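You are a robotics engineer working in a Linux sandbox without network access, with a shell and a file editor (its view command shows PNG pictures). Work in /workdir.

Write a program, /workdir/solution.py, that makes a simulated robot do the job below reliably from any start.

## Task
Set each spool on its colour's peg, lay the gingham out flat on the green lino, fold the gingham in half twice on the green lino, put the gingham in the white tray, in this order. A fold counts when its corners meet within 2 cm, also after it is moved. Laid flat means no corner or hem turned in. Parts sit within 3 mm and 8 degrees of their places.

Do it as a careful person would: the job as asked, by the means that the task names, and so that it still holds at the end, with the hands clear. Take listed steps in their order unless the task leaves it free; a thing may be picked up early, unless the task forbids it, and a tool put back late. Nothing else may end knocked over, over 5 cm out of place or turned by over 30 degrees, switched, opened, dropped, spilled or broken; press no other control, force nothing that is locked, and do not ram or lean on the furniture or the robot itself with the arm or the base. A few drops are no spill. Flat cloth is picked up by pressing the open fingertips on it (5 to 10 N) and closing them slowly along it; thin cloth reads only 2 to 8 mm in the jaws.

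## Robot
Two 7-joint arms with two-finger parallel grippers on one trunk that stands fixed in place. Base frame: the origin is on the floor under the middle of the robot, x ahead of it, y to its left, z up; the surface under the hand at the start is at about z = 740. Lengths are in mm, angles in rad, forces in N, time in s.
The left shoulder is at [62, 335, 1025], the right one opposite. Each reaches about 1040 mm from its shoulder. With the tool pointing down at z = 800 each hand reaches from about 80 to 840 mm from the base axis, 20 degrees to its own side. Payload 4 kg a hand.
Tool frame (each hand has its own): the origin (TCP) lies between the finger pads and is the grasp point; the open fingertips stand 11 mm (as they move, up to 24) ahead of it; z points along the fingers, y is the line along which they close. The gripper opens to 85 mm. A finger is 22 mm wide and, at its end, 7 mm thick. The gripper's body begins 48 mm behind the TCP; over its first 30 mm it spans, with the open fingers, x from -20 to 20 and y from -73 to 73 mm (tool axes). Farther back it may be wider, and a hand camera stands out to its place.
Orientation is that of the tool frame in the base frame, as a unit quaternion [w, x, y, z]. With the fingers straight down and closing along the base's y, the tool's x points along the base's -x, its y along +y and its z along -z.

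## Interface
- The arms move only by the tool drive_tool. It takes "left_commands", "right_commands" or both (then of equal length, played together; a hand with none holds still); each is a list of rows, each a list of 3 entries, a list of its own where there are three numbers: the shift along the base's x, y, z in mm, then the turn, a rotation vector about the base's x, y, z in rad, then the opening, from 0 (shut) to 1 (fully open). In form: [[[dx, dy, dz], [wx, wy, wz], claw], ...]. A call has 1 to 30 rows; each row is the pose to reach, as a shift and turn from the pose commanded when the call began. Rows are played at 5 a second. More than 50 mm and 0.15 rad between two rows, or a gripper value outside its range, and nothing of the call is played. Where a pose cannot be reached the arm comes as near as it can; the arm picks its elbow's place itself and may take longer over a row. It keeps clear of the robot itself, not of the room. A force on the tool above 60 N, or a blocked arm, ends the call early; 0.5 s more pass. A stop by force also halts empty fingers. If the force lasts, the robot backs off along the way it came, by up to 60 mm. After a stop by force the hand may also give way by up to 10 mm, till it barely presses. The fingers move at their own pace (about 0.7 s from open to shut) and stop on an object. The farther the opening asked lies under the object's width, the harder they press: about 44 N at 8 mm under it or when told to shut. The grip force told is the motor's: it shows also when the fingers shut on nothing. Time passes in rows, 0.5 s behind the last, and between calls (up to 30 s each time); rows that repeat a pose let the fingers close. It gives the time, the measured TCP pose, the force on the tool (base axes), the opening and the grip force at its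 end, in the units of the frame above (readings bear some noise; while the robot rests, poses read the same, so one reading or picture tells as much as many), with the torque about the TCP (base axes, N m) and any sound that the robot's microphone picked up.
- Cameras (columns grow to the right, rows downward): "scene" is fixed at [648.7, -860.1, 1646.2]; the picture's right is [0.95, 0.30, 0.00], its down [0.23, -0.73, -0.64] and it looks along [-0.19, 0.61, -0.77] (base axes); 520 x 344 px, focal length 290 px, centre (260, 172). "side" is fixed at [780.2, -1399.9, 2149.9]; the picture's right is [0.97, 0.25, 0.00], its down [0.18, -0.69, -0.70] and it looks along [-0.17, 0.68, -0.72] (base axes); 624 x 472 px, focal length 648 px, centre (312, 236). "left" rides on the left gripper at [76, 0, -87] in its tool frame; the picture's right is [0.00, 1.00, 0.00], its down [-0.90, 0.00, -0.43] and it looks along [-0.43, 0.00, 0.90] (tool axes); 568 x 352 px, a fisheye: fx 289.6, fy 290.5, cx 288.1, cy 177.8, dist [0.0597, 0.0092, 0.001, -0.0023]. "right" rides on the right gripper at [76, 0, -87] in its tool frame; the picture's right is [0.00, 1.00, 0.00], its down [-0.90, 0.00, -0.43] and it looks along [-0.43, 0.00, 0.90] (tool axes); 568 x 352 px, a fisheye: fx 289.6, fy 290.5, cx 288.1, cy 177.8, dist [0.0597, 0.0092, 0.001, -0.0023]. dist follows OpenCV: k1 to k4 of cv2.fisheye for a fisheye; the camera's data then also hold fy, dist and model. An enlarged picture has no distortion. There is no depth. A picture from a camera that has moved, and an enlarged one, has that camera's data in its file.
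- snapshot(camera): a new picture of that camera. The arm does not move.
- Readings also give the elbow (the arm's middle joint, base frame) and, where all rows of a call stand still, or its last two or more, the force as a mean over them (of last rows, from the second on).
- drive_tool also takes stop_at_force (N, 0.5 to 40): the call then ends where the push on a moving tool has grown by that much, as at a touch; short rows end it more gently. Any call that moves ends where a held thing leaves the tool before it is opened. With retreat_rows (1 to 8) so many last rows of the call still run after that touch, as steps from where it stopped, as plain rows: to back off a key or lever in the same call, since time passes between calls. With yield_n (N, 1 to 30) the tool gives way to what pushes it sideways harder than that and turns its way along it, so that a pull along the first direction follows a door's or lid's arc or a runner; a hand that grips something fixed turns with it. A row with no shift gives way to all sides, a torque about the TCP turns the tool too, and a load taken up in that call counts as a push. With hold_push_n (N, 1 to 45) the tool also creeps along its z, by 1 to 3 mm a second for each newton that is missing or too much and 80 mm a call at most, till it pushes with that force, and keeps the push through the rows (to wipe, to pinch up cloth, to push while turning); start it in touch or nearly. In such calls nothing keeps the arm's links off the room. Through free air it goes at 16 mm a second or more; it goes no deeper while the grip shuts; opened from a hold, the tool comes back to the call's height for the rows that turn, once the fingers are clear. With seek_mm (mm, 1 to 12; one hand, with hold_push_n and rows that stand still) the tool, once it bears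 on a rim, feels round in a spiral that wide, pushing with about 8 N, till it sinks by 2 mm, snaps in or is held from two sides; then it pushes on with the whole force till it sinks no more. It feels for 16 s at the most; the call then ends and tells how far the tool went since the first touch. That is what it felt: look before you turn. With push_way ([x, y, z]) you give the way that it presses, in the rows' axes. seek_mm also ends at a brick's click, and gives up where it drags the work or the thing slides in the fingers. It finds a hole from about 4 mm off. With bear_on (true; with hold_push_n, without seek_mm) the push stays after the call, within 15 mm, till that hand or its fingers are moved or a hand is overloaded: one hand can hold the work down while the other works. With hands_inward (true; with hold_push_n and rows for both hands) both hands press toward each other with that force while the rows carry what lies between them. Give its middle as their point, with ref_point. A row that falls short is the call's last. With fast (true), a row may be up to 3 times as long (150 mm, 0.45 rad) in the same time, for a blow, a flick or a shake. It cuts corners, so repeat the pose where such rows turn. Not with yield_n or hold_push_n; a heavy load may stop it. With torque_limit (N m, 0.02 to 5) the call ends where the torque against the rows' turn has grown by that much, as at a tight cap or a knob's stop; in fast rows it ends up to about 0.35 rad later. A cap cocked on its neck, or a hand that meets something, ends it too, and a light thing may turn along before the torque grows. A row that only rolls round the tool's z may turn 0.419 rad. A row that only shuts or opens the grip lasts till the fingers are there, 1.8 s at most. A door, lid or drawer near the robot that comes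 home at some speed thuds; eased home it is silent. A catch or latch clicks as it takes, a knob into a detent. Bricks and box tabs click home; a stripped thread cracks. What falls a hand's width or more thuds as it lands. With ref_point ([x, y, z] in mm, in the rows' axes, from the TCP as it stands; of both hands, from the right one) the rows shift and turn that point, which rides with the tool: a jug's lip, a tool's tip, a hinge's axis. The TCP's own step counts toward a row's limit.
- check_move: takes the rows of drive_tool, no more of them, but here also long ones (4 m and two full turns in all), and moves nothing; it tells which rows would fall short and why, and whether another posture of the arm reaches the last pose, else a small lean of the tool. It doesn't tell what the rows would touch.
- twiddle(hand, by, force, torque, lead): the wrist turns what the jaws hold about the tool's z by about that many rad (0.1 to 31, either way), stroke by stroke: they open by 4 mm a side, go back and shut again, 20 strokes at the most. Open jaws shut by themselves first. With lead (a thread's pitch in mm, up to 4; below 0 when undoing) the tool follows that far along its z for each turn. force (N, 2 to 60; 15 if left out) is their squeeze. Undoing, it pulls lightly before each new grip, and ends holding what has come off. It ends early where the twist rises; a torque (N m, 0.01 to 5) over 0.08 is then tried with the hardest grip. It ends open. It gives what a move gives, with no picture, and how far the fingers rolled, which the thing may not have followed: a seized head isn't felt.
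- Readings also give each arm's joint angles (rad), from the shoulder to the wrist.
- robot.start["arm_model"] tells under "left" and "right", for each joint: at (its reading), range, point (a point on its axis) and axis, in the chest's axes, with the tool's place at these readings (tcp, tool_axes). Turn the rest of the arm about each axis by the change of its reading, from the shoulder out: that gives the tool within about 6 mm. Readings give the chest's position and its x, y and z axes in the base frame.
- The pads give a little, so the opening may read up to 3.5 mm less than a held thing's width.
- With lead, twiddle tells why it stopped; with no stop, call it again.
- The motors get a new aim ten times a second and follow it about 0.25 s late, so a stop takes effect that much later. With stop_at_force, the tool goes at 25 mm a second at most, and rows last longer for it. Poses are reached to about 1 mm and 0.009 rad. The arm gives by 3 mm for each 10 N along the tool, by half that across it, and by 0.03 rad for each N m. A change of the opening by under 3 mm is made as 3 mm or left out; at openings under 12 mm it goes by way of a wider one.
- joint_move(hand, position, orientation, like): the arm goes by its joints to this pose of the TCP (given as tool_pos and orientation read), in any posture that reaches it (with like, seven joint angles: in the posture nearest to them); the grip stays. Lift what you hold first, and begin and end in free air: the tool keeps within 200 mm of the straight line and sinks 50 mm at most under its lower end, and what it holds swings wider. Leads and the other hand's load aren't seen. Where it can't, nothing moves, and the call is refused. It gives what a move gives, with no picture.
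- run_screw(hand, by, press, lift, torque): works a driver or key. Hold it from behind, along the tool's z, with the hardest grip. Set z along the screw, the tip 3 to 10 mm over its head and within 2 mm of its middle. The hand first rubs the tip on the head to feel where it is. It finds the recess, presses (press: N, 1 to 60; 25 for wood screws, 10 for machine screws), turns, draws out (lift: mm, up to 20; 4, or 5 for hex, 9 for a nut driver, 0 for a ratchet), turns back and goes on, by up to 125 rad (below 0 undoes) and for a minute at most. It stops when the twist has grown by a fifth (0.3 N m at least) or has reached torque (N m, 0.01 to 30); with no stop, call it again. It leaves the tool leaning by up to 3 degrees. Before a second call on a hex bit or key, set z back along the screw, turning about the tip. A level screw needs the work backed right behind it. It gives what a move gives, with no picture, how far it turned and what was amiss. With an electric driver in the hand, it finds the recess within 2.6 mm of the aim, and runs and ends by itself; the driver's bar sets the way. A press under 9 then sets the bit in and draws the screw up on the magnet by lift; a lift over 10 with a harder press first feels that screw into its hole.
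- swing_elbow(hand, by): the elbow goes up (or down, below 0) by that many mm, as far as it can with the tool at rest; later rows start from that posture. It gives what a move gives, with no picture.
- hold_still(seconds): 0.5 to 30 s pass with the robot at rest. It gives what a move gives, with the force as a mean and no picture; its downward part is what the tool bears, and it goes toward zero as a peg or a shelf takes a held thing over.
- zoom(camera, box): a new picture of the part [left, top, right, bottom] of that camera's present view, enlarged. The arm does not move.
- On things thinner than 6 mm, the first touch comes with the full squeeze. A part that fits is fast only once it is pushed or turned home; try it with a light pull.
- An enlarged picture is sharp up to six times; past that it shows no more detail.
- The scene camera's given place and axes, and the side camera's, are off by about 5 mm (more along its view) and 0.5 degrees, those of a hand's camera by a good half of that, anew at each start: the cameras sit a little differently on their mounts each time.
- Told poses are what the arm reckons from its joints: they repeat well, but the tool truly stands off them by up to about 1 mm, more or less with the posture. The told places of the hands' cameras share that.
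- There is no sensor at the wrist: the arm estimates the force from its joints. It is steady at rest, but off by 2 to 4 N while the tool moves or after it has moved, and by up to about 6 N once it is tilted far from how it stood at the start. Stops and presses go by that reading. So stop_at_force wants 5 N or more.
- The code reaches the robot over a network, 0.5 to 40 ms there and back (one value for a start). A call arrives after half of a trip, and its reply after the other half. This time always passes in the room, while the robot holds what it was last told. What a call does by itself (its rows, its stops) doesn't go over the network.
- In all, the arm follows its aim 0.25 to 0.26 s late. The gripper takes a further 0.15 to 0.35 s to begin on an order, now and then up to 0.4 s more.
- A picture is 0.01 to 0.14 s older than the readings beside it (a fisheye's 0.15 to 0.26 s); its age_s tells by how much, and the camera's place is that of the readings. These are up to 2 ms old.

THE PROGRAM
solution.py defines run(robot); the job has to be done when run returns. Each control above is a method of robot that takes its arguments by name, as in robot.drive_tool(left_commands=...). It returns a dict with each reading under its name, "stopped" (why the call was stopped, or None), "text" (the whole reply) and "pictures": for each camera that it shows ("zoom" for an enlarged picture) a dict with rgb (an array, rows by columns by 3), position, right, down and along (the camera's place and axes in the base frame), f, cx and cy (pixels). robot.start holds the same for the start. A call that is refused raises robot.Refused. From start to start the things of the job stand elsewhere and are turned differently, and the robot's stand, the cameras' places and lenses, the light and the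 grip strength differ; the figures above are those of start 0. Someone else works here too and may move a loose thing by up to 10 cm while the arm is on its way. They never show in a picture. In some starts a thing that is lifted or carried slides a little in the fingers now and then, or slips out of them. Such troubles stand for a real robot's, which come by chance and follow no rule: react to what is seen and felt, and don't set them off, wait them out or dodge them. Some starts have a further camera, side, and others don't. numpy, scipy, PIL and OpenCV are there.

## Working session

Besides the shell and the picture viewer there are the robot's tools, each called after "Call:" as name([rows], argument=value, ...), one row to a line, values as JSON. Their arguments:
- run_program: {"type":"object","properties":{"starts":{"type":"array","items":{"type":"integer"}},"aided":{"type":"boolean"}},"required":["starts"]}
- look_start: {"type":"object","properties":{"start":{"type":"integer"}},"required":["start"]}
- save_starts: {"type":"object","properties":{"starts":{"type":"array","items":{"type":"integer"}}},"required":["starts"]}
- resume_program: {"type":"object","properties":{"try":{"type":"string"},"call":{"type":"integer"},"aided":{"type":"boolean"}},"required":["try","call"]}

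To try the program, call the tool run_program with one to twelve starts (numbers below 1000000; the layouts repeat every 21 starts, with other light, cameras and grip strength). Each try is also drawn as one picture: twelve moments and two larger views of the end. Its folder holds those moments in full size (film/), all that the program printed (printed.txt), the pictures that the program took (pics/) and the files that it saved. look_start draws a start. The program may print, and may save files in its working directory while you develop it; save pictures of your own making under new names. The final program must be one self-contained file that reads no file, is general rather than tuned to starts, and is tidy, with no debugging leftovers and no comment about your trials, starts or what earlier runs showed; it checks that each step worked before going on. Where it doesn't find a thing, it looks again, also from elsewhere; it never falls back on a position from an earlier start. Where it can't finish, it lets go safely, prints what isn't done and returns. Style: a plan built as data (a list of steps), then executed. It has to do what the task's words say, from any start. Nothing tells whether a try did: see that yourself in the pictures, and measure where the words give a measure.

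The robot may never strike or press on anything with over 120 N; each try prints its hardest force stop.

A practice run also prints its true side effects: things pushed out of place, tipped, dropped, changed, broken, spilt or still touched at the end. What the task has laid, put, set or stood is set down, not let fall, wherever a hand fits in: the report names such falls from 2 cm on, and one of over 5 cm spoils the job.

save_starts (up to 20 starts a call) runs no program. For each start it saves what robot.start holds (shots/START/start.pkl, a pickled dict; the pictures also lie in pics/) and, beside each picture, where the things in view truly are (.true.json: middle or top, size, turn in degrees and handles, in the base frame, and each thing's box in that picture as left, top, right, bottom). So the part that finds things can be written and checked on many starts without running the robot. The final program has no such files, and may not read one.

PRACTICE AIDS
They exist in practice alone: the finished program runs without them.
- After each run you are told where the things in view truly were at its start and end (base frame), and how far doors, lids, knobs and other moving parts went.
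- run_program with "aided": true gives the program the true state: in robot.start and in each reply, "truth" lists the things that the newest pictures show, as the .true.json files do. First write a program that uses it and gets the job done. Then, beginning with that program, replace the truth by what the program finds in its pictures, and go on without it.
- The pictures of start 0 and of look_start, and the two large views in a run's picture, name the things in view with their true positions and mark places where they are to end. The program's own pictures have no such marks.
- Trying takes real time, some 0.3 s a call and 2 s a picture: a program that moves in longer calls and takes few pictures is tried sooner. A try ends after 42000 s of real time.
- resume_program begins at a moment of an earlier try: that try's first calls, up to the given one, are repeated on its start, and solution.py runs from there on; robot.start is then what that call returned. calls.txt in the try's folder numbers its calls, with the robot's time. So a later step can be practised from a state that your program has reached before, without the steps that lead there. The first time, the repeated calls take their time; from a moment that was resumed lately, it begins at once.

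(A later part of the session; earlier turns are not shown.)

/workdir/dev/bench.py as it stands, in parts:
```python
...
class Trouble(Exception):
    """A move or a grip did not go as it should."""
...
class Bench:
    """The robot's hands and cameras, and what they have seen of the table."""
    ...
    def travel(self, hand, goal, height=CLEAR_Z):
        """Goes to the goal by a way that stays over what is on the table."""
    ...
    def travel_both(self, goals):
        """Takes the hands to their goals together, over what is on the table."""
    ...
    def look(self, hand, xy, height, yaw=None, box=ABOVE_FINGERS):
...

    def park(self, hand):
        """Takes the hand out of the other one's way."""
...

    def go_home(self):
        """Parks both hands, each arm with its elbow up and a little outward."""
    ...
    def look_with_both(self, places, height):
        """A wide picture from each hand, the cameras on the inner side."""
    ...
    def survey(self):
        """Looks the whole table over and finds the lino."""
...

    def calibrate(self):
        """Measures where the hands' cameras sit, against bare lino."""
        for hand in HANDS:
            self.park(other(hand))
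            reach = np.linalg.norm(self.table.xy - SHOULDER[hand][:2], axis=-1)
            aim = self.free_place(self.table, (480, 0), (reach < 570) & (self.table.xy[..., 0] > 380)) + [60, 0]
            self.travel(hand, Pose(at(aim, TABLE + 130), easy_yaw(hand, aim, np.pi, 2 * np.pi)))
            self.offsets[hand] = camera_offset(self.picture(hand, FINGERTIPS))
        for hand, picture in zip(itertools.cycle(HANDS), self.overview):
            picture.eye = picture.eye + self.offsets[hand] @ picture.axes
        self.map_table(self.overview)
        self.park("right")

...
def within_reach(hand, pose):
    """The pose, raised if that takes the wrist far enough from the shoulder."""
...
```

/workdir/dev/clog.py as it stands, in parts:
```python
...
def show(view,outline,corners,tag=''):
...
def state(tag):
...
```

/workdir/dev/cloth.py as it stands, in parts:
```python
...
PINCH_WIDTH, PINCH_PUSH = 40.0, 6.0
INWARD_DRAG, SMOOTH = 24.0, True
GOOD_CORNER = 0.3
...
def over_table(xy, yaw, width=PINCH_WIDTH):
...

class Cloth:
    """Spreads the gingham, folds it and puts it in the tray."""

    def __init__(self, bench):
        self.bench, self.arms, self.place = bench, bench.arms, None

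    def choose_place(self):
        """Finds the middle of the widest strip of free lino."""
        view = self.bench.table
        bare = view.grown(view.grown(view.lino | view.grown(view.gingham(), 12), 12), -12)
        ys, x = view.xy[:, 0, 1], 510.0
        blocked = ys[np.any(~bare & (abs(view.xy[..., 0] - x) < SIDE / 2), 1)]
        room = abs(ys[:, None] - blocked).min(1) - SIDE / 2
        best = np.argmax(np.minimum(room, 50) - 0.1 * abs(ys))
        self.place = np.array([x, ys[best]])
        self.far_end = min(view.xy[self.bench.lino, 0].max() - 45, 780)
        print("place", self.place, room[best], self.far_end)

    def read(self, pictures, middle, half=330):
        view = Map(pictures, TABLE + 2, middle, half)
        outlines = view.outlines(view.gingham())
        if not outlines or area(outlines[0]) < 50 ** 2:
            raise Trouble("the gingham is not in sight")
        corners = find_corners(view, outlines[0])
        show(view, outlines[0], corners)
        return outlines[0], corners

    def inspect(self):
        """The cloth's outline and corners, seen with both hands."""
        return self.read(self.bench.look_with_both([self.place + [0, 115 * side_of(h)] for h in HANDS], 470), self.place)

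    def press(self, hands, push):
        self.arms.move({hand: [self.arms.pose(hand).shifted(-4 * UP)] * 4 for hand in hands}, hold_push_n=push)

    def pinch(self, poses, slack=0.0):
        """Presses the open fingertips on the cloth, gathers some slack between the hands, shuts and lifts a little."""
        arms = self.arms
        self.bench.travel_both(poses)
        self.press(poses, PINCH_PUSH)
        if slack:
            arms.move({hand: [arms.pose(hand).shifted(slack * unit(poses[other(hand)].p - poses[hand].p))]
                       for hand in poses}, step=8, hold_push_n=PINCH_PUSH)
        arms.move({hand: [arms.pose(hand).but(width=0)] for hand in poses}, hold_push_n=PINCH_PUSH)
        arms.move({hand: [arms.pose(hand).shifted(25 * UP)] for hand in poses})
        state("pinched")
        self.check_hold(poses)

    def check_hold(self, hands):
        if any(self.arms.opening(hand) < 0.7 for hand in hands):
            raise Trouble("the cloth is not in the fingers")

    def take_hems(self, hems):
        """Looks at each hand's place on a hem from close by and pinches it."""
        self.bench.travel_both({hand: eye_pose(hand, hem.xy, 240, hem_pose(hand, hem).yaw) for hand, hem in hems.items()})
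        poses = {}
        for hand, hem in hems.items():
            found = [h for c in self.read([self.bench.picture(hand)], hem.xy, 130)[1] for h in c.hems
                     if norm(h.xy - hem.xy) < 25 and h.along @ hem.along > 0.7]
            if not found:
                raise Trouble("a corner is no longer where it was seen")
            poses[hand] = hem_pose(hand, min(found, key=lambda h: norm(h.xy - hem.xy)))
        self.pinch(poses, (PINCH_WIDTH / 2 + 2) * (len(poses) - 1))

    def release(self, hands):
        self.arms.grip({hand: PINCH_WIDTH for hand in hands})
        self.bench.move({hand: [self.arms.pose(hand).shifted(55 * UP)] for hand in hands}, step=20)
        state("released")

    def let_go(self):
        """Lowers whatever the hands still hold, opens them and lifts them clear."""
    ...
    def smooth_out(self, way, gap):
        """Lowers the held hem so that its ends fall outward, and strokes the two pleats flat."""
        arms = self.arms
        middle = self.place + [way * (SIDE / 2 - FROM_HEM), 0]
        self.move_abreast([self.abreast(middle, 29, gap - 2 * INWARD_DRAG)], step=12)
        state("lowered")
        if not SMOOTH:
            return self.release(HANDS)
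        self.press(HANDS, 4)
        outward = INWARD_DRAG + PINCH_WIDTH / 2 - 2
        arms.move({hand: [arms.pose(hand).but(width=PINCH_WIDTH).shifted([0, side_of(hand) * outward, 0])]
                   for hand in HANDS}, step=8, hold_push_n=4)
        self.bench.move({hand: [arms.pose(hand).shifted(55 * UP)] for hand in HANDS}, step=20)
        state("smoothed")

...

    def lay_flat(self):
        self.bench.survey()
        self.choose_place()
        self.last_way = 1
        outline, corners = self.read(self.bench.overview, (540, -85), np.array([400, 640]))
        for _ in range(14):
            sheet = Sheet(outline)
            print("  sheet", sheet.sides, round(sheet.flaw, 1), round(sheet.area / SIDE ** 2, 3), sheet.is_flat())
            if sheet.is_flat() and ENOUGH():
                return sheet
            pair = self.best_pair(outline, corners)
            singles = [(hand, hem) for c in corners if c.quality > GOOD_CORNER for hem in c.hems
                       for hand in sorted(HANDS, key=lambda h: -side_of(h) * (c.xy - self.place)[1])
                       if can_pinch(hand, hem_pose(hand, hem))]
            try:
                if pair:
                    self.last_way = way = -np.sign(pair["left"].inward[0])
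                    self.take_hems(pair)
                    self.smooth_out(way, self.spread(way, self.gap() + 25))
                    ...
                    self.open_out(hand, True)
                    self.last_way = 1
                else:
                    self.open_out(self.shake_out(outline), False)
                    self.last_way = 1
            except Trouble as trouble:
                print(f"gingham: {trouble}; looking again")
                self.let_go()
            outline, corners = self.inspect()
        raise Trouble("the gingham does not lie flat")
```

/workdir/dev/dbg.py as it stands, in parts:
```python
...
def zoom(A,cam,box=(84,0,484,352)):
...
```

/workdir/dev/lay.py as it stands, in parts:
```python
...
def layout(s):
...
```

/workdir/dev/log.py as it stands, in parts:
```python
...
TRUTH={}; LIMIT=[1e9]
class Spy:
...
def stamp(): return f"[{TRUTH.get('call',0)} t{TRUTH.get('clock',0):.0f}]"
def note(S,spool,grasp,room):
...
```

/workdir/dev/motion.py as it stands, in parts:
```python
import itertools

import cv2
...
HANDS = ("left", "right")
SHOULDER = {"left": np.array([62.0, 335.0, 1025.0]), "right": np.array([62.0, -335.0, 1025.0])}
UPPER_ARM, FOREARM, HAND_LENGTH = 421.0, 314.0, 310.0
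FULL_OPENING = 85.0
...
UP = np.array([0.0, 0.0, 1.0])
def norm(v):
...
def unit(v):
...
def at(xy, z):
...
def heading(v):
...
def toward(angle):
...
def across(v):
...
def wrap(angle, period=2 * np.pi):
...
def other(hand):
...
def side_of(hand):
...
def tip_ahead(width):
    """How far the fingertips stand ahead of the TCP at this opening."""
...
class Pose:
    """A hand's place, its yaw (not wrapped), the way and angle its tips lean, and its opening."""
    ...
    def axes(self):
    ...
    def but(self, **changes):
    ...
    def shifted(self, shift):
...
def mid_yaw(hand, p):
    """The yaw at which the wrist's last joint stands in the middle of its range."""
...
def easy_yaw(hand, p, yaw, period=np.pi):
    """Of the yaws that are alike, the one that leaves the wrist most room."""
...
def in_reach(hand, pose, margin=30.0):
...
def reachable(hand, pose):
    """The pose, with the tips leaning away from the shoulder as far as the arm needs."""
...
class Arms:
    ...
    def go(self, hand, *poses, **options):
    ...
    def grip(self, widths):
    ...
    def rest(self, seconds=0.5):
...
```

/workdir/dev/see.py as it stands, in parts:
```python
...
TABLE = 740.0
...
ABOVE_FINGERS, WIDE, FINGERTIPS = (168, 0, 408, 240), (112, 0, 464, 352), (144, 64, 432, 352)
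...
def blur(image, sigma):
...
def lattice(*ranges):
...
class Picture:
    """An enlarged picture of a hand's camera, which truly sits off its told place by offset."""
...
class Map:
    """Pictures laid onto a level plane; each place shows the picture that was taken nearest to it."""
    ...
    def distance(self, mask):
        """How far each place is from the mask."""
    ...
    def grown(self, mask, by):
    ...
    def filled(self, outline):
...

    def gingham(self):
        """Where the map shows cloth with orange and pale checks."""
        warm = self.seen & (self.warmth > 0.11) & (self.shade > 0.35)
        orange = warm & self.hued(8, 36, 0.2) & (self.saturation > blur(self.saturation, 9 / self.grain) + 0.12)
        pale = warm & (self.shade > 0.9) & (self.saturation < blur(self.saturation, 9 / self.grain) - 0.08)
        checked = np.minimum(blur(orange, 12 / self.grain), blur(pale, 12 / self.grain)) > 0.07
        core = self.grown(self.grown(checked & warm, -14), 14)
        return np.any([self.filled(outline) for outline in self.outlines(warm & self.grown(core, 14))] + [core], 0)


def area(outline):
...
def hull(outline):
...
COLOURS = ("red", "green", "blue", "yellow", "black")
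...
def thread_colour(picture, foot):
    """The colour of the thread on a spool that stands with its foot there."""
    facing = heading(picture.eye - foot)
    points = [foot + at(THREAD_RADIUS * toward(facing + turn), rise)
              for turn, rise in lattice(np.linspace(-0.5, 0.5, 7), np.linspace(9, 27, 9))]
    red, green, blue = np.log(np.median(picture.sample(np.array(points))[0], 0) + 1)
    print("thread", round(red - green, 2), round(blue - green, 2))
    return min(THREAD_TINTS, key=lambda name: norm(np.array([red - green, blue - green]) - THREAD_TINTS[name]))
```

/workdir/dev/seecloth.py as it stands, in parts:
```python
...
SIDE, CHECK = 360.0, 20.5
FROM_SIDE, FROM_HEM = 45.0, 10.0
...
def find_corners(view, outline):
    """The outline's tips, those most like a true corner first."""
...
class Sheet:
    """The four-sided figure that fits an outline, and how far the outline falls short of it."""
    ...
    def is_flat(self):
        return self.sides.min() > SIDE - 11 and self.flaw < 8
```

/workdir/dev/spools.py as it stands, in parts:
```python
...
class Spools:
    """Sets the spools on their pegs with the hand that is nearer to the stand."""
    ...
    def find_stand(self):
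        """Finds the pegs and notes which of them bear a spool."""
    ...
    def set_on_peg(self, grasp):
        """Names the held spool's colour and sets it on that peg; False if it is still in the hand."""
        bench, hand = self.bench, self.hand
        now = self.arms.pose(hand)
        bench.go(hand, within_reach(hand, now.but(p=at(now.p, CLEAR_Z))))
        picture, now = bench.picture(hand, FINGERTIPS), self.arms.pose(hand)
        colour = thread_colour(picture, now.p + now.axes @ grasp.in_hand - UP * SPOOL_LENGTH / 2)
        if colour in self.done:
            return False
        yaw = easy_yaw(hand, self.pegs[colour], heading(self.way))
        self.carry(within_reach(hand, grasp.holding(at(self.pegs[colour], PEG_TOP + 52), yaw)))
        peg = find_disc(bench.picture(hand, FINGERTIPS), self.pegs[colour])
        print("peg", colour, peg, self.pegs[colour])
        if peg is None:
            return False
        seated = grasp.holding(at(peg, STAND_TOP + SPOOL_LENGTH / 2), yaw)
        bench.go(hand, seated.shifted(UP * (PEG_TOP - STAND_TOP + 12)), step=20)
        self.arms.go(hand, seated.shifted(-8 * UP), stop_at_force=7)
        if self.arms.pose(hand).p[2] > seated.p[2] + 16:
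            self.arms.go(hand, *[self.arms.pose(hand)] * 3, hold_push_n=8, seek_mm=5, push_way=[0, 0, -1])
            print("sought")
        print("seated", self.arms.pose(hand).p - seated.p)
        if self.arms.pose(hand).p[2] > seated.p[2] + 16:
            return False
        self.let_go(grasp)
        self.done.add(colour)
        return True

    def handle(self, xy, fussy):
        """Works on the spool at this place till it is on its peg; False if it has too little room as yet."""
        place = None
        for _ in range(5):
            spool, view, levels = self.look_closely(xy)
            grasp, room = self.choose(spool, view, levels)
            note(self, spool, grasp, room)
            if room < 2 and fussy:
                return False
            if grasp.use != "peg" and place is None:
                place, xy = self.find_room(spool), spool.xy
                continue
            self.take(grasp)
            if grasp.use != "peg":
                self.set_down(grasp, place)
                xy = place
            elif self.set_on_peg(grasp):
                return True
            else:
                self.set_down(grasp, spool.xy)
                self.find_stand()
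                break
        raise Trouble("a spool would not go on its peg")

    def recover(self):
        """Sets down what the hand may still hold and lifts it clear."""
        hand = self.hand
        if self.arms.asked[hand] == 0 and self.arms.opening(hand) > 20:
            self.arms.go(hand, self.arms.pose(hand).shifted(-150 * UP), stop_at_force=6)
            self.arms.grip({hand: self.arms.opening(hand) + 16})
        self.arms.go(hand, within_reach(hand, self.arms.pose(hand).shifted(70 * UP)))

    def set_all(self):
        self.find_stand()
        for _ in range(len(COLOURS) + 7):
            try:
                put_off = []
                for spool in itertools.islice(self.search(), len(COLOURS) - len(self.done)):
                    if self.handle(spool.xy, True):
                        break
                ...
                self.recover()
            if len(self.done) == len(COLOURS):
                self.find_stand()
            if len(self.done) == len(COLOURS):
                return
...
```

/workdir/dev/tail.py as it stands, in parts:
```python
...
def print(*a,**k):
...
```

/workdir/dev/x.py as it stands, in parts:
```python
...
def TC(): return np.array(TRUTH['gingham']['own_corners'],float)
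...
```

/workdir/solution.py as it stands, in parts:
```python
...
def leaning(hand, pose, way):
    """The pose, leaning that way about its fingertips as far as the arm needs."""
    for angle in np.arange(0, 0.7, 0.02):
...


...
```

View /workdir/view/m.png

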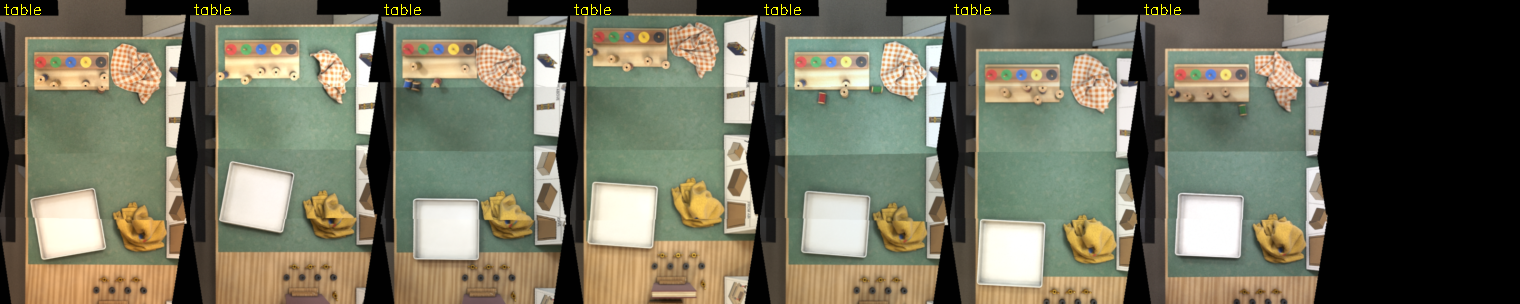

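```bash
cd /workdir && cp dev/fold.py dev/fold_v1.py && cp dev/cloth.py dev/cloth_v2.py && cat > dev/tray.py <<'E'


# ---------------------------------------------------------------- the tray

TRAY_HALF, TRAY_INSIDE, TRAY_RIM, TRAY_PLAY = 130.0, 126.0, TABLE + 30, 42.0


def whiteness(view):
    return view.seen & (view.saturation < 0.25) & (view.rgb[..., 2] > 1.15 * view.lino_rgb[2])


def fit_tray(view, near):
    """The middle of the white square that lies about there and the way its sides run, most nearly along -y; or None."""
    white, side = blur(whiteness(view), 1.5), np.linspace(-100, 100, 9)
    best = np.array([near[0], near[1], -np.pi / 2])
    for span, swing, gap in ((104, np.pi / 4, 11), (10, 0.1, 3), (2, 0.02, 1.5)):
        trials = best + lattice(*[np.linspace(-limit, limit, 27) for limit in (span, span, swing)])
        cos, sin = np.cos(trials[:, 2:]), np.sin(trials[:, 2:])

        def share(half):
            u, v = np.vstack([lattice(side, [-half, half]), lattice([-half, half], side)]).T
            return view.at(white, trials[:, None, :2] + np.stack([cos * u - sin * v, sin * u + cos * v], -1)).mean(1)

        contrast = share(TRAY_HALF - gap) - share(TRAY_HALF + gap)
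        if gap > 10 and contrast.max() < 0.45:
            return None
        best = trials[contrast.argmax()]
    return best[:2], toward(wrap(best[2] + np.pi / 2, np.pi / 2) - np.pi / 2)


class Tray:
    """Finds the white tray, and slides it a little if it is in the way."""

    def __init__(self, bench):
        self.bench, self.arms = bench, bench.arms
        self.middle, self.way, self.picture, self.slid = None, None, None, False

    def find(self):
        """Looks at the tray from straight above."""
        bench = self.bench
        table = bench.table
        depth = table.distance(~whiteness(table)) * bench.lino
        brightest = table.xy[np.unravel_index(depth.argmax(), depth.shape)]
        bench.park("left")
        for place in [self.middle] * (self.middle is not None) + [brightest] + list(lattice((420, 620), (-450, -250, -50))):
            for _ in range(3):
                self.picture = bench.look("right", place, 430, box=WIDE)
                found = fit_tray(Map([self.picture], TRAY_RIM, place, 290), place)
                if not found:
                    break
                if norm(found[0] - place) < 45:
                    self.middle, self.way = found
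                    return
                place = found[0]
        raise Trouble("the tray is not in sight")

    def slide(self, by):
        """Pushes the tray that far along its sides, with both open fingers on its wall."""
        hand, wall = "right", self.middle - (TRAY_HALF + 11) * self.way
        pose = Pose(at(wall, TABLE + 12 + tip_ahead(FULL_OPENING)), easy_yaw(hand, wall, heading(self.way)))
        self.bench.travel(hand, pose.shifted(at(-16 * self.way, 0)))
        self.slid = True
        self.arms.go(hand, pose.shifted(at(by * self.way, 0)), stop_at_force=20)
        self.bench.go(hand, *[self.arms.pose(hand).shifted(at(-10 * self.way, rise)) for rise in (0, 60)])

    def overhang(self, outline):
        """How far the outline reaches beyond the inside of the tray."""
        return abs((outline - self.middle) @ np.array([self.way, across(self.way)]).T).max() - TRAY_INSIDE
E
cat > dev/fold.py <<'E'


# ---------------------------------------------------------------- folding

FOLD_WIDTH, FOLD_LEAN, FOLD_DRAG = 44.0, 0.45, 285.0
HELD_AHEAD, TRAILER, STEER = 12.0, 152.0, np.pi / 4


def leaning(hand, pose, way):
    """The pose, leaning that way about its fingertips as far as the arm needs."""
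    for angle in np.arange(0, 0.7, 0.02):
        trial = pose.but(lean=angle * way).shifted(np.sin(angle) * at(-tip_ahead(pose.width) * way, 11))
        if in_reach(hand, trial, 20):
            return trial
    return pose


def on_edge(xy, height, yaw, inward):
    """The pose that leans inward with only the outer corners of the fingertips down, that high over this place."""
    along, tip_face = at(np.sin(FOLD_LEAN) * inward, -np.cos(FOLD_LEAN)), at(np.cos(FOLD_LEAN) * inward, np.sin(FOLD_LEAN))
    return Pose(at(xy, TABLE + height) - tip_ahead(FOLD_WIDTH) * along + 11 * tip_face, yaw, FOLD_LEAN * inward, FOLD_WIDTH)


def held_point(pose):
    return pose.p + HELD_AHEAD * pose.axes[:, 2]


def tow_path(hitch, facing, goal, beyond):
    """The places and headings of a towed cloth's front that bring it, straight, that far beyond the goal."""
    path = []
    for _ in range(80):
        axle = hitch - TRAILER * toward(facing)
        error = wrap(heading(goal - axle) - facing)
        left = beyond - (hitch - goal) @ toward(facing) if abs(error) < 0.5 else 1e3
        if left < 1:
            break
        step, steer = min(20.0, left), np.clip(5 * error, -STEER, STEER)
        hitch, facing = hitch + step * toward(facing + steer), facing + step * np.sin(steer) / TRAILER
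        path.append((hitch, facing, left - step))
    return path


class Folder:
    """Folds the flat cloth by lifting its middle line and laying it down to one side, and tows it into the tray."""

    def __init__(self, cloth, tray):
        self.cloth, self.tray, self.bench, self.arms = cloth, tray, cloth.bench, cloth.arms
        self.spine_way = None

    def middle_line(self, turn):
        """Each hand's end of the cloth's middle line that runs most nearly that way from right to left, and its heading."""
        ends = dict(zip(HANDS, self.cloth.sheet.edge_middles(toward(turn))[::2]))
        return ends, turn + wrap(heading(ends["left"] - ends["right"]) - turn)

    def lay_over(self, yaws, lean, line, turn, end, way):
        """Lifts the cloth till both halves hang, turns the line of the hands and lays the cloth down going that way."""
        arms, move, sheet = self.arms, self.cloth.move_abreast, self.cloth.sheet
        left, right = (held_point(arms.pose(hand)) for hand in HANDS)
        middle, gap, start = (left + right)[:2] / 2, norm(left - right) + 2, end - FOLD_DRAG * way
        hangs = sheet.extent(across(toward(line))).mean() / 2 - 6

        def stage(xy, height, angle):
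            poses = {}
            for hand in HANDS:
                outward = side_of(hand) * toward(angle)
                place = at(xy + gap / 2 * outward, TABLE + height)
                pose = reachable(hand, Pose(place + HELD_AHEAD * UP, angle + yaws[hand], -lean * outward, 0))
                poses[hand] = off_shoulder(hand, pose.shifted(place - held_point(pose)))
            return poses

        top = hangs + 42
        move([stage(middle, height, line) for height in (110, top)], step=30)
        move([stage(middle + t * (start - middle), top, line + t * (turn - line)) for t in np.linspace(0, 1, 7)[1:]], step=35)
        arms.rest(1.0)
        state("hang")  # dev
        self.cloth.check_hold(HANDS)
        move([stage(end - back * way, height, turn) for back, height in
              ((FOLD_DRAG, hangs + 6), (FOLD_DRAG - 105, hangs - 27), (30, 38), (0, 19))], step=25)
        arms.grip({hand: 34 for hand in HANDS})
        arms.move({hand: [arms.pose(hand).shifted(at(10 * way, rise)) for rise in (25, 60)] for hand in HANDS}, step=20)
        self.spine_way = way
        self.check_fold(sheet.extent(across(toward(line))).mean() / 2, sheet.extent(toward(line)).mean(), end)

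    def check_fold(self, depth, breadth, spine):
        """Layers that do not lie on each other make the outline larger than half the cloth."""
        way, cloth = self.spine_way, self.cloth
        cloth.sheet = sheet = Sheet(cloth.inspect(spine - depth / 2 * way)[0])
        deeper, broader = sheet.extent(way) - depth, sheet.extent(across(way)) - breadth
        state(f"FOLD deeper {deeper} broader {broader} flaw {sheet.flaw:.1f} miss {miss()}")  # dev
        if abs(deeper).max() > 16 or abs(broader).max() > 26:
            raise Trouble("the corners do not meet")

    def fold_once(self):
        """Lifts the cloth by the middles of its near and far hems and lays it down sideways."""
        low, high = self.cloth.strip
        side = 1 if low + high < 0 else -1
        end = max((low if side > 0 else -high) + 25, -240) + FOLD_DRAG
        slant = side * max(end - 50, 0) / 420
        turn, yaws = (1 - side) * np.pi / 2, {hand: (1 + side) * np.pi / 2 for hand in HANDS}
        ends, line = self.middle_line(turn)
        self.cloth.pinch({hand: leaning(hand, over_table(ends[hand] - FROM_HEM * side_of(hand) * toward(line), line + yaws[hand],
                                                         FOLD_WIDTH), side_of(hand) * toward(line)) for hand in HANDS})
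        self.lay_over(yaws, 0, line, turn + slant, np.array([self.cloth.place[0] - 100 * abs(slant), side * end]),
                      toward(side * np.pi / 2 + slant))

    def second_lane(self):
        """Where the second fold is to lie, and facing which way, so that one bend leads from there into the tray."""
        tray, y = self.tray, min(self.cloth.strip[1] - 110, 165)
        aside = across(tray.way)

        def spine(way):
            return tray.middle[0] + way * TRAILER - (way * TRAILER + (y - TRAILER - tray.middle[1]) * aside[1]) / aside[0]

        if spine(1) > 490:
            return np.array([np.clip(spine(1), 220 + FOLD_DRAG, 620), y]), toward(0)
        return np.array([min(max(spine(-1), self.cloth.near_end + 130), self.cloth.far_end - FOLD_DRAG), y]), toward(np.pi)

    def fold_twice(self):
        """Takes the strip at its fold first and lifts it, so that both layers at its open edge rise to the other hand."""
        arms, yaws = self.arms, {"left": np.pi, "right": 0.0}
        first = HANDS[int(self.spine_way[1] < 0)]
        ends, line = self.middle_line(np.pi / 2)

        def pose(hand, height):
            inward = -side_of(hand) * toward(line)
            return on_edge(ends[hand] + (5 if hand == first else 10) * inward, height, line + yaws[hand], inward)

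        self.bench.travel_both({first: pose(first, 9), other(first): pose(other(first), 35)})
        for hand, rise in ((first, 40), (other(first), 20)):
            self.bench.go(hand, pose(hand, 10))
            self.cloth.press([hand], PINCH_PUSH, push_way=[0, 0, -1])
            arms.go(hand, arms.pose(hand).but(width=0), hold_push_n=PINCH_PUSH, push_way=[0, 0, -1])
            arms.go(hand, arms.pose(hand).shifted(rise * UP), step=20)
            self.cloth.check_hold([hand])
        state("pinched")  # dev
        peek(self.bench)  # dev
        self.lay_over(yaws, FOLD_LEAN, line, np.pi / 2, *self.second_lane())

    def put_away(self):
        """Takes the folded cloth by the middle of its second fold and tows it over the rim into the tray."""
        hand, arms, tray, cloth = "right", self.arms, self.tray, self.cloth
        tray.find()
        front, rear = cloth.sheet.edge_middles(self.spine_way)[::2]
        facing = heading(front - rear)
        yaw = easy_yaw(hand, front, facing + np.pi / 2) - facing
        path = tow_path(front - 4 * toward(facing), facing, tray.middle, norm(front - rear) / 2 - 5)
        yaw = max(yaw + np.array([0, -np.pi, np.pi]), key=lambda y: -max(abs(y + f - mid_yaw(hand, p)) for p, f, _ in path))
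        cloth.pinch({hand: over_table(front - 4 * toward(facing), facing + yaw).shifted(6 * UP)})
        self.bench.go(hand, *[Pose(at(p, TABLE + min(np.interp(left, [0, 25, 70], [34, 50, 74]), 54 + 3 * i)), f + yaw, width=0)
                              for i, (p, f, left) in enumerate(path)])
        arms.grip({hand: 34})
        arms.go(hand, *[arms.pose(hand).shifted(at(8 * tray.way, rise)) for rise in (25, 70)], step=20)
        tray.find()
        view = Map([tray.picture], TABLE + 10, tray.middle, 260)
        outlines = view.outlines(view.gingham())
        top(view)  # dev
        if not outlines:
            raise Trouble("the gingham is not in the tray")
        sheet = Sheet(outlines[0])
        state(f"TRAY over {tray.overhang(outlines[0]):.0f} sides {sheet.sides} flaw {sheet.flaw:.1f} miss {miss()}")  # dev
E
cat > dev/plan.py <<'E'


# ---------------------------------------------------------------- the plan

Step = collections.namedtuple("Step", "name act let_go steps_back")
MOST_SETBACKS = 8


def make_plan(bench):
    spools, tray = Spools(bench), Tray(bench)
    cloth = Cloth(bench, tray)
    folder = Folder(cloth, tray)
    return [
        Step("look the table over", bench.get_ready, bench.go_home, 0),
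        Step("set each spool on its peg", spools.set_all, spools.recover, 0),
        Step("make room on the lino", cloth.make_room, cloth.let_go, 0),
        Step("lay the gingham out flat", cloth.lay_flat, cloth.let_go, 0),
        Step("fold the gingham in half", folder.fold_once, cloth.let_go, 1),
        Step("fold it in half again", folder.fold_twice, cloth.let_go, 2),
        Step("put the gingham in the tray", folder.put_away, cloth.let_go, 3),
        Step("see that the spools are still on their pegs", spools.see_to_all, spools.recover, 0),
        Step("take the hands clear", bench.go_home, bench.go_home, 0),
    ]


def run(robot):
    plan, done, setbacks = make_plan(Bench(robot)), 0, 0
    plan = dev_plan(robot, plan)  # dev
    while done < len(plan):
        step = plan[done]
        try:
            print(stamp(), "==", step.name)  # dev
            step.act()
            done += 1
        except Exception as trouble:
            print(_tb.format_exc()[-500:]) if not isinstance(trouble, Trouble) else 0  # dev
            print(f"could not {step.name}: {trouble}")
            with contextlib.suppress(Trouble, robot.Refused):
                step.let_go()
            done, setbacks = done - step.steps_back, setbacks + 1
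            if setbacks > MOST_SETBACKS:
                print("not done:", "; ".join(left.name for left in plan[done:]))
                return
    print("the job is done")
E
python3 - <<'E'
import re
def sub(f,a,b,n=1):
    s=open(f).read(); assert a in s,(f,a); open(f,'w').write(s.replace(a,b) if n==0 else s.replace(a,b,n))
m='/workdir/dev/motion.py'
sub(m,'import itertools\n','import collections\nimport contextlib\nimport itertools\n')
b='/workdir/dev/bench.py'
sub(b,'''    def calibrate(self):''','''    def get_ready(self):
        self.go_home()
        self.survey()
        self.calibrate()

    def calibrate(self):''')
open(b,'a').write('''

def off_shoulder(hand, pose):
    """The pose, leaning about its TCP toward the shoulder as far as it takes to keep the wrist from there."""
    inward = unit(SHOULDER[hand][:2] - pose.p[:2])
    for angle in np.arange(0, 0.6, 0.03):
        trial = pose.but(lean=pose.lean + angle * inward)
        if norm(trial.p - HAND_LENGTH * trial.axes[:, 2] - SHOULDER[hand]) > 275:
            return trial
    return pose
''')
s='/workdir/dev/see.py'
sub(s,'''    print("thread", round(red - green, 2), round(blue - green, 2))\n''','')
sub(s,'''    def gingham(self):
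        """Where the map shows cloth with orange and pale checks."""''','''    def gingham(self, wood=False):
        """Where the map shows cloth with orange and pale checks; where wood is known to lie, only well inside the checks."""''')
sub(s,'''        return np.any([self.filled(outline) for outline in self.outlines(warm & self.grown(core, 14))] + [core], 0)''',
'''        cloth = warm & self.grown(core, 14) & (self.grown(core, -10) | np.logical_not(wood))
        return np.any([self.filled(outline) for outline in self.outlines(cloth)] + [np.zeros_like(cloth)], 0)''')
sc='/workdir/dev/seecloth.py'
sub(sc,'''        return self.sides.min() > SIDE - 11 and self.flaw < 8''','''        return self.sides.min() > SIDE - 12 and self.flaw < 8 and 0.995 < self.area / SIDE ** 2 < 1.1

    def edge_middles(self, way):
        """The middles of the four edges, counterclockwise from the one that lies that way."""
        middles = (self.corners + np.roll(self.corners, -1, 0)) / 2
        return np.roll(middles, -np.argmax(middles @ way), 0)

    def extent(self, way):
        """The lengths of the two sides that run most nearly that way."""
        first = np.argmax((np.roll(self.corners, -1, 0) - self.corners) @ way / self.sides)
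        return self.sides[[first, first - 2]]''')
sp='/workdir/dev/spools.py'
sub(sp,'''        print("peg", colour, peg, self.pegs[colour])\n''','')
sub(sp,'''            print("sought")\n''','')
sub(sp,'''        print("seated", self.arms.pose(hand).p - seated.p)\n''','''        print(stamp(), "seated", colour, self.arms.pose(hand).p - seated.p)  # dev\n''')
sub(sp,'note(self, spool, grasp, room)\n','note(self, spool, grasp, room)  # dev\n')
sub(sp,'''        self.arms.go(hand, within_reach(hand, self.arms.pose(hand).shifted(70 * UP)))
''','''        self.arms.go(hand, within_reach(hand, self.arms.pose(hand).shifted(70 * UP)))
        self.bench.go_home()
''')
sub(sp,'''        self.find_stand()
        for _ in range(len(COLOURS) + 7):
            try:''','''        self.bench.park(other(self.hand))
        self.find_stand()
        for _ in range(len(COLOURS) + 7):
            if len(self.done) == len(COLOURS):
                return
            try:''')
sub(sp,'''            if len(self.done) == len(COLOURS):
                return
        raise Trouble("not on their pegs: " + ", ".join(c for c in COLOURS if c not in self.done))''','''        if len(self.done) < len(COLOURS):
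            raise Trouble("not on their pegs: " + ", ".join(c for c in COLOURS if c not in self.done))''')
sub('/workdir/dev/plan.py','spools.see_to_all','spools.set_all')
c='/workdir/dev/cloth.py'
t=open(c).read()
a,z=t.index('class Cloth:'),t.index('    def pinch(self')
t=t[:a]+'''class Cloth:
    """Lays the gingham out flat."""

    def __init__(self, bench, tray):
        self.bench, self.arms, self.tray = bench, bench.arms, tray
        self.place = self.strip = self.near_end = self.far_end = self.wood = self.sheet = None
        self.last_way = 1

    def choose_place(self):
        """Looks the table over and finds the widest strip of free lino."""
        self.bench.survey()
        view, lino = self.bench.table, self.bench.lino
        cloth = view.gingham()
        bare = view.grown(view.grown(view.lino | view.grown(cloth, 12), 12), -12)
        ys, x = view.xy[:, 0, 1], 510.0
        blocked = ys[np.any(~bare & (abs(view.xy[..., 0] - x) < SIDE / 2), 1)]
        room = abs(ys[:, None] - blocked).min(1) - SIDE / 2
        y = ys[np.argmax(np.minimum(room, 50) - 0.1 * abs(ys))]
        self.place, self.strip = np.array([x, y]), (blocked[blocked < y].max(), blocked[blocked > y].min())
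        self.near_end, self.far_end = view.xy[lino, 0].min(), min(view.xy[lino, 0].max() - 45, 780)
        if self.wood is None:
            self.wood = view.grown(view.grown(~view.lino & ~view.grown(cloth, 20), -3), 4)
        print(stamp(), "place", self.place, self.strip, self.near_end, self.far_end)  # dev

    def make_room(self):
        """Slides the tray a little way off if the cloth would hardly fit beside it."""
        self.choose_place()
        self.tray.find()
        lacking = SIDE + 85 - (self.strip[1] - self.strip[0])
        if lacking > 15 and not self.tray.slid:
            self.tray.slide(min(lacking, TRAY_PLAY))
            self.tray.find()
            self.wood = None
            self.choose_place()
        print(stamp(), "tray", self.tray.middle, np.degrees(heading(self.tray.way)), TRUTH.get("white tray"))  # dev

    def read(self, pictures, middle, half=330):
        view = Map(pictures, TABLE + 2, middle, half)
        outlines = view.outlines(view.gingham(self.bench.table.at(self.wood, view.xy) > 0.5))
        if not outlines or area(outlines[0]) < 50 ** 2:
            raise Trouble("the gingham is not in sight")
        corners = find_corners(view, outlines[0])
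        show(view, outlines[0], corners)  # dev
        return outlines[0], corners

    def inspect(self, middle):
        """The outline and corners of the cloth that lies about there, seen with both hands."""
        return self.read(self.bench.look_with_both([middle + [0, 115 * side_of(h)] for h in HANDS], 470), middle)

    def find(self):
        """The outline and corners of the cloth, wherever on the table it lies."""
        with contextlib.suppress(Trouble):
            outline, corners = self.inspect(self.place)
            if abs(outline - self.place).max() < 300:
                return outline, corners
        self.choose_place()
        return self.read(self.bench.overview, (540, -85), np.array([400, 640]))

    def press(self, hands, push, **options):
        self.arms.move({hand: [self.arms.pose(hand).shifted(-4 * UP)] * 4 for hand in hands}, hold_push_n=push, **options)

'''+t[z:]
t=t.replace('INWARD_DRAG, SMOOTH = 24.0, True','INWARD_DRAG = 24.0').replace('''        if not SMOOTH:
            return self.release(HANDS)
''','')
a,z=t.index('    def lay_flat(self):'),t.index('            pair = self.best_pair')
t=t[:a]+'''    def lay_flat(self):
        self.last_way = 1
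        for _ in range(14):
            outline, corners = self.find()
            self.sheet = Sheet(outline)
            print("  sheet", self.sheet.sides, round(self.sheet.flaw, 1), round(self.sheet.area / SIDE ** 2, 3))  # dev
            if self.sheet.is_flat():
                return
'''+t[z:]
t=t.replace('''            outline, corners = self.inspect()
''','')
t='\n'.join(l+'  # dev' if re.match(r'\s*(state\(|print\("  )',l) and not l.endswith('# dev') else l for l in t.split('\n'))
open(c,'w').write(t)
E
cat > dev/full.py <<'E'

SKIP=()
def dev_plan(robot,plan):
    B=CUR['B']=plan[0].act.__self__; B.robot=B.arms.robot=Spy(robot); LIMIT[0]=1500
    return [s for i,s in enumerate(plan) if i not in SKIP]
def miss():
    if 'gingham' not in TRUTH: return ''
    T=TC(); D=np.linalg.norm(T[:,None]-T[None],axis=-1); return np.round(np.sort(D[np.triu_indices(4,1)])).astype(int).tolist()
def top(view): cv2.imwrite(f"t{TRUTH.get('call',0):03d}.jpg",view.rgb[::-1,:,::-1].clip(0,255).astype(np.uint8))
def peek(B,hands=HANDS,box=(204,130,372,298)):
    cv2.imwrite(f"p{TRUTH.get('call',0):03d}.jpg",np.hstack([cv2.resize(B.robot.zoom(camera=h,box=list(box))['pictures']['zoom']['rgb'][:,:,::-1],(330,330),interpolation=cv2.INTER_AREA) for h in hands]))
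E
cat > dev/all.sh <<'E'
#!/bin/bash
/workdir/dev/mk.sh motion see seecloth bench spools tray cloth fold plan log clog x full "$@"
E
chmod +x dev/all.sh; dev/all.sh
cat > dev/t4.py <<'E'
import sys,json,glob,cv2,numpy as np
sys.path.insert(0,'/workdir/dev'); import lay
src=''.join(open(f'/workdir/dev/{n}.py').read() for n in 'motion see seecloth bench spools tray cloth fold'.split()); exec(src)
def load(f):
    d=json.load(open(f[:-3]+'json')); d['rgb']=cv2.imread(f)[:,:,::-1]; return Picture(d)
for r in sorted(glob.glob('/workdir/runs/018_start*')+glob.glob('/workdir/runs/019_start*')):
    P=[load(f) for f in sorted(glob.glob(r+'/pics/*zoom.png'))[:4]]; s=int(r.split('start')[-1]); L,tr,a,*_=lay.layout(s)
    t=Map(P,TABLE,(540,-85),np.array([400,640]),2.0); lino=t.filled(hull(t.outlines(t.grown(t.grown(t.lino,-8),8))[0]))
    d=t.distance(~whiteness(t))*lino; b=t.xy[np.unravel_index(d.argmax(),d.shape)]
    f=fit_tray(Map(P,TRAY_RIM,b,290),b); print(s,d.max().round(),b-tr,f and ((f[0]-tr).round(1),round(np.degrees(heading(f[1])+np.pi/2-a),1)))
class C: pass
for s in range(21):
    L,tr,a,rim,edge,c=lay.layout(s); T=C(); T.way=toward(a-np.pi/2); n=min(445-(edge-rim),42)*(edge-rim<430); T.middle=tr+n*T.way
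    K=C(); K.strip=(rim-n,edge); K.near_end=L[0]-290; K.far_end=min(L[0]+245,780); K.bench=K.arms=None
    F=Folder(K,T); e,w=F.second_lane(); p=tow_path(e,heading(w),T.middle,88); xs=np.array([q[0] for q in p])
    last=max(i for i in range(1,len(p)) if abs(p[i][1]-p[i-1][1])>0.02)
    print(s,e.round(),w.round(),len(p),'mis',round(np.degrees(wrap(p[-1][1]-heading(T.way)))),'centre',(p[-1][0]-88*toward(p[-1][1])-T.middle).round(),'straight',round(p[last][2]),'x-L',(xs[:,0].min()-L[0]).round(),(xs[:,0].max()-L[0]).round())
E
python3 dev/t4.py
```

```text
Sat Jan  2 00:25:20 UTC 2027
0 129.0 [-8. -7.] (array([ 2.5, -6.1]), np.float64(1.3))
1 126.0 [ 5. -1.] (array([1.6, 1.5]), np.float64(0.1))
10 127.0 [ 2. -4.] (array([-2.5, -5.1]), np.float64(-0.1))
16 132.0 [-9. -2.] (array([0.1, 0.3]), np.float64(0.6))
19 136.0 [-9.  2.] (array([ 2.1, -5.2]), np.float64(-1.2))
20 132.0 [-1. -2.] (array([8.1, 2. ]), np.float64(-0.6))
3 116.0 [19.  5.] (array([ 3.5, -1.8]), np.float64(0.1))
7 130.0 [-5. -2.] (array([0.8, 3.2]), np.float64(1.5))
15 122.0 [-9. -4.] (array([-0.5,  4.3]), np.float64(-0.1))
18 133.0 [-3. -2.] (array([0.1, 9.2]), np.float64(-0.2))
19 136.0 [-9.  2.] (array([ 2.1, -4.9]), np.float64(-0.6))
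3 118.0 [17.  5.] (array([ 3.5, -1.8]), np.float64(0.1))
8 132.0 [-6. -7.] (array([ 1.5, -4.5]), np.float64(-0.8))
0 [381.  65.] [-1.  0.] 32 mis 3 centre [-0. -0.] straight 223 x-L -229.0 -83.0
1 [475. 115.] [-1.  0.] 28 mis 3 centre [-0.  0.] straight 231 x-L -136.0 -79.0
2 [431. 115.] [-1.  0.] 33 mis 3 centre [-0. -0.] straight 263 x-L -229.0 -101.0
3 [423.  15.] [-1.  0.] 33 mis 2 centre [-0.  0.] straight 303 x-L -187.0 -131.0
4 [410.  65.] [-1.  0.] 31 mis 2 centre [-0.  0.] straight 290 x-L -150.0 -94.0
5 [405. -35.] [-1.  0.] 31 mis 3 centre [-0. -0.] straight 248 x-L -155.0 -66.0
6 [408.  65.] [-1.  0.] 31 mis 3 centre [-0. -0.] straight 220 x-L -202.0 -85.0
7 [451.  15.] [-1.  0.] 29 mis 3 centre [-0.  0.] straight 210 x-L -159.0 -103.0
8 [430.  65.] [-1.  0.] 32 mis -6 centre [-0. -0.] straight 229 x-L -230.0 -97.0
9 [380.  65.] [-1.  0.] 31 mis 1 centre [-0. -0.] straight 234 x-L -230.0 -106.0
10 [520. 115.] [1. 0.] 31 mis -4 centre [ 0. -0.] straight 191 x-L -138.0 50.0
11 [455. -35.] [-1.  0.] 30 mis 3 centre [-0. -0.] straight 226 x-L -206.0 -145.0
12 [380. 115.] [-1.  0.] 32 mis -3 centre [-0.  1.] straight 239 x-L -230.0 -70.0
13 [383.  15.] [-1.  0.] 31 mis 3 centre [-0.  1.] straight 240 x-L -177.0 -66.0
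14 [330. 115.] [-1.  0.] 32 mis 1 centre [-0. -0.] straight 221 x-L -230.0 -76.0
15 [429.  65.] [-1.  0.] 31 mis 3 centre [-0. -0.] straight 244 x-L -181.0 -107.0
16 [430. 115.] [-1.  0.] 33 mis 2 centre [-0. -0.] straight 283 x-L -131.0 -65.0
17 [505. -35.] [1. 0.] 30 mis -4 centre [ 0. -0.] straight 228 x-L -92.0 -15.0
18 [437.  15.] [-1.  0.] 30 mis 3 centre [-0.  0.] straight 261 x-L -123.0 -67.0
19 [395. 165.] [-1.  0.] 32 mis 2 centre [-0.  0.] straight 294 x-L -165.0 -109.0
20 [482.  65.] [-1.  0.] 30 mis 3 centre [-0.  0.] straight 249 x-L -128.0 -72.0
```

```bash
cd /workdir
echo "SKIP=(1,7)" > dev/noS.py && dev/all.sh noS
```

```text
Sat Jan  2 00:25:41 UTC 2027
```

Call:
resume_program(try="034_start8", call=110, aided=true)

```text
start 8: the program ran to its end; ended at 1505 s after 649 calls; force stops 0; side effects: none; picture: runs/066_start8/film.png
truly, at the start (base frame, mm): red linen spool middle [493.0, 207.0, 769.0], turned -90.0 degrees; green linen spool middle [641.0, 231.0, 769.0], turned -14.0 degrees; blue linen spool middle [373.0, 207.0, 769.0], turned -90.0 degrees; yellow linen spool middle [433.0, 207.0, 769.0], turned -90.0 degrees; black linen spool middle [553.0, 207.0, 769.0], turned -90.0 degrees; gingham middle [778.0, 235.0, 759.0], its own corners [[781.0, 200.0, 742.0], [794.0, 108.0, 756.0], [798.0, 100.0, 763.0], [672.0, 289.0, 741.0]], 27% lying open; green lino top [590.0, -85.0, 740.0], turned -90.0 degrees; fabric tray top [476.0, -430.0, 744.0], turned -73.0 degrees; thread stand middle [493.0, 295.0, 772.0], turned -90.0 degrees; thread board middle [493.0, 255.0, 744.0], turned -90.0 degrees; white tray middle [476.0, -430.0, 755.0], turned -73.0 degrees; yellow painting t-shirt middle [766.0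, -410.0, 775.0], its own corners (two of the hem, then the upper outer ends) [[847.0, -415.0, 742.0], [771.0, -433.0, 741.0], [750.0, -312.0, 741.0], [827.0, -483.0, 743.0]], the middle of its top edge [674.0, -357.0, 742.0], 17% lying open
truly, at the end (base frame, mm): red linen spool middle [493.0, 207.0, 769.0], turned -90.0 degrees; green linen spool middle [672.0, 236.0, 754.0], turned -90.0 degrees; blue linen spool middle [373.0, 207.0, 769.0], turned -90.0 degrees; yellow linen spool middle [433.0, 207.0, 769.0], turned -90.0 degrees; black linen spool middle [553.0, 207.0, 769.0], turned -90.0 degrees; gingham middle [506.0, -38.0, 744.0], its own corners [[678.0, -191.0, 746.0], [329.0, -158.0, 744.0], [348.0, 52.0, 745.0], [638.0, 87.0, 743.0]], 77% lying open; green lino top [590.0, -85.0, 740.0], turned -90.0 degrees; fabric tray top [476.0, -430.0, 744.0], turned -73.0 degrees; thread board middle [493.0, 255.0, 744.0], turned -90.0 degrees; thread stand middle [493.0, 295.0, 772.0], turned -90.0 degrees; white tray middle [476.0, -430.0, 755.0], turned -73.0 degrees
```

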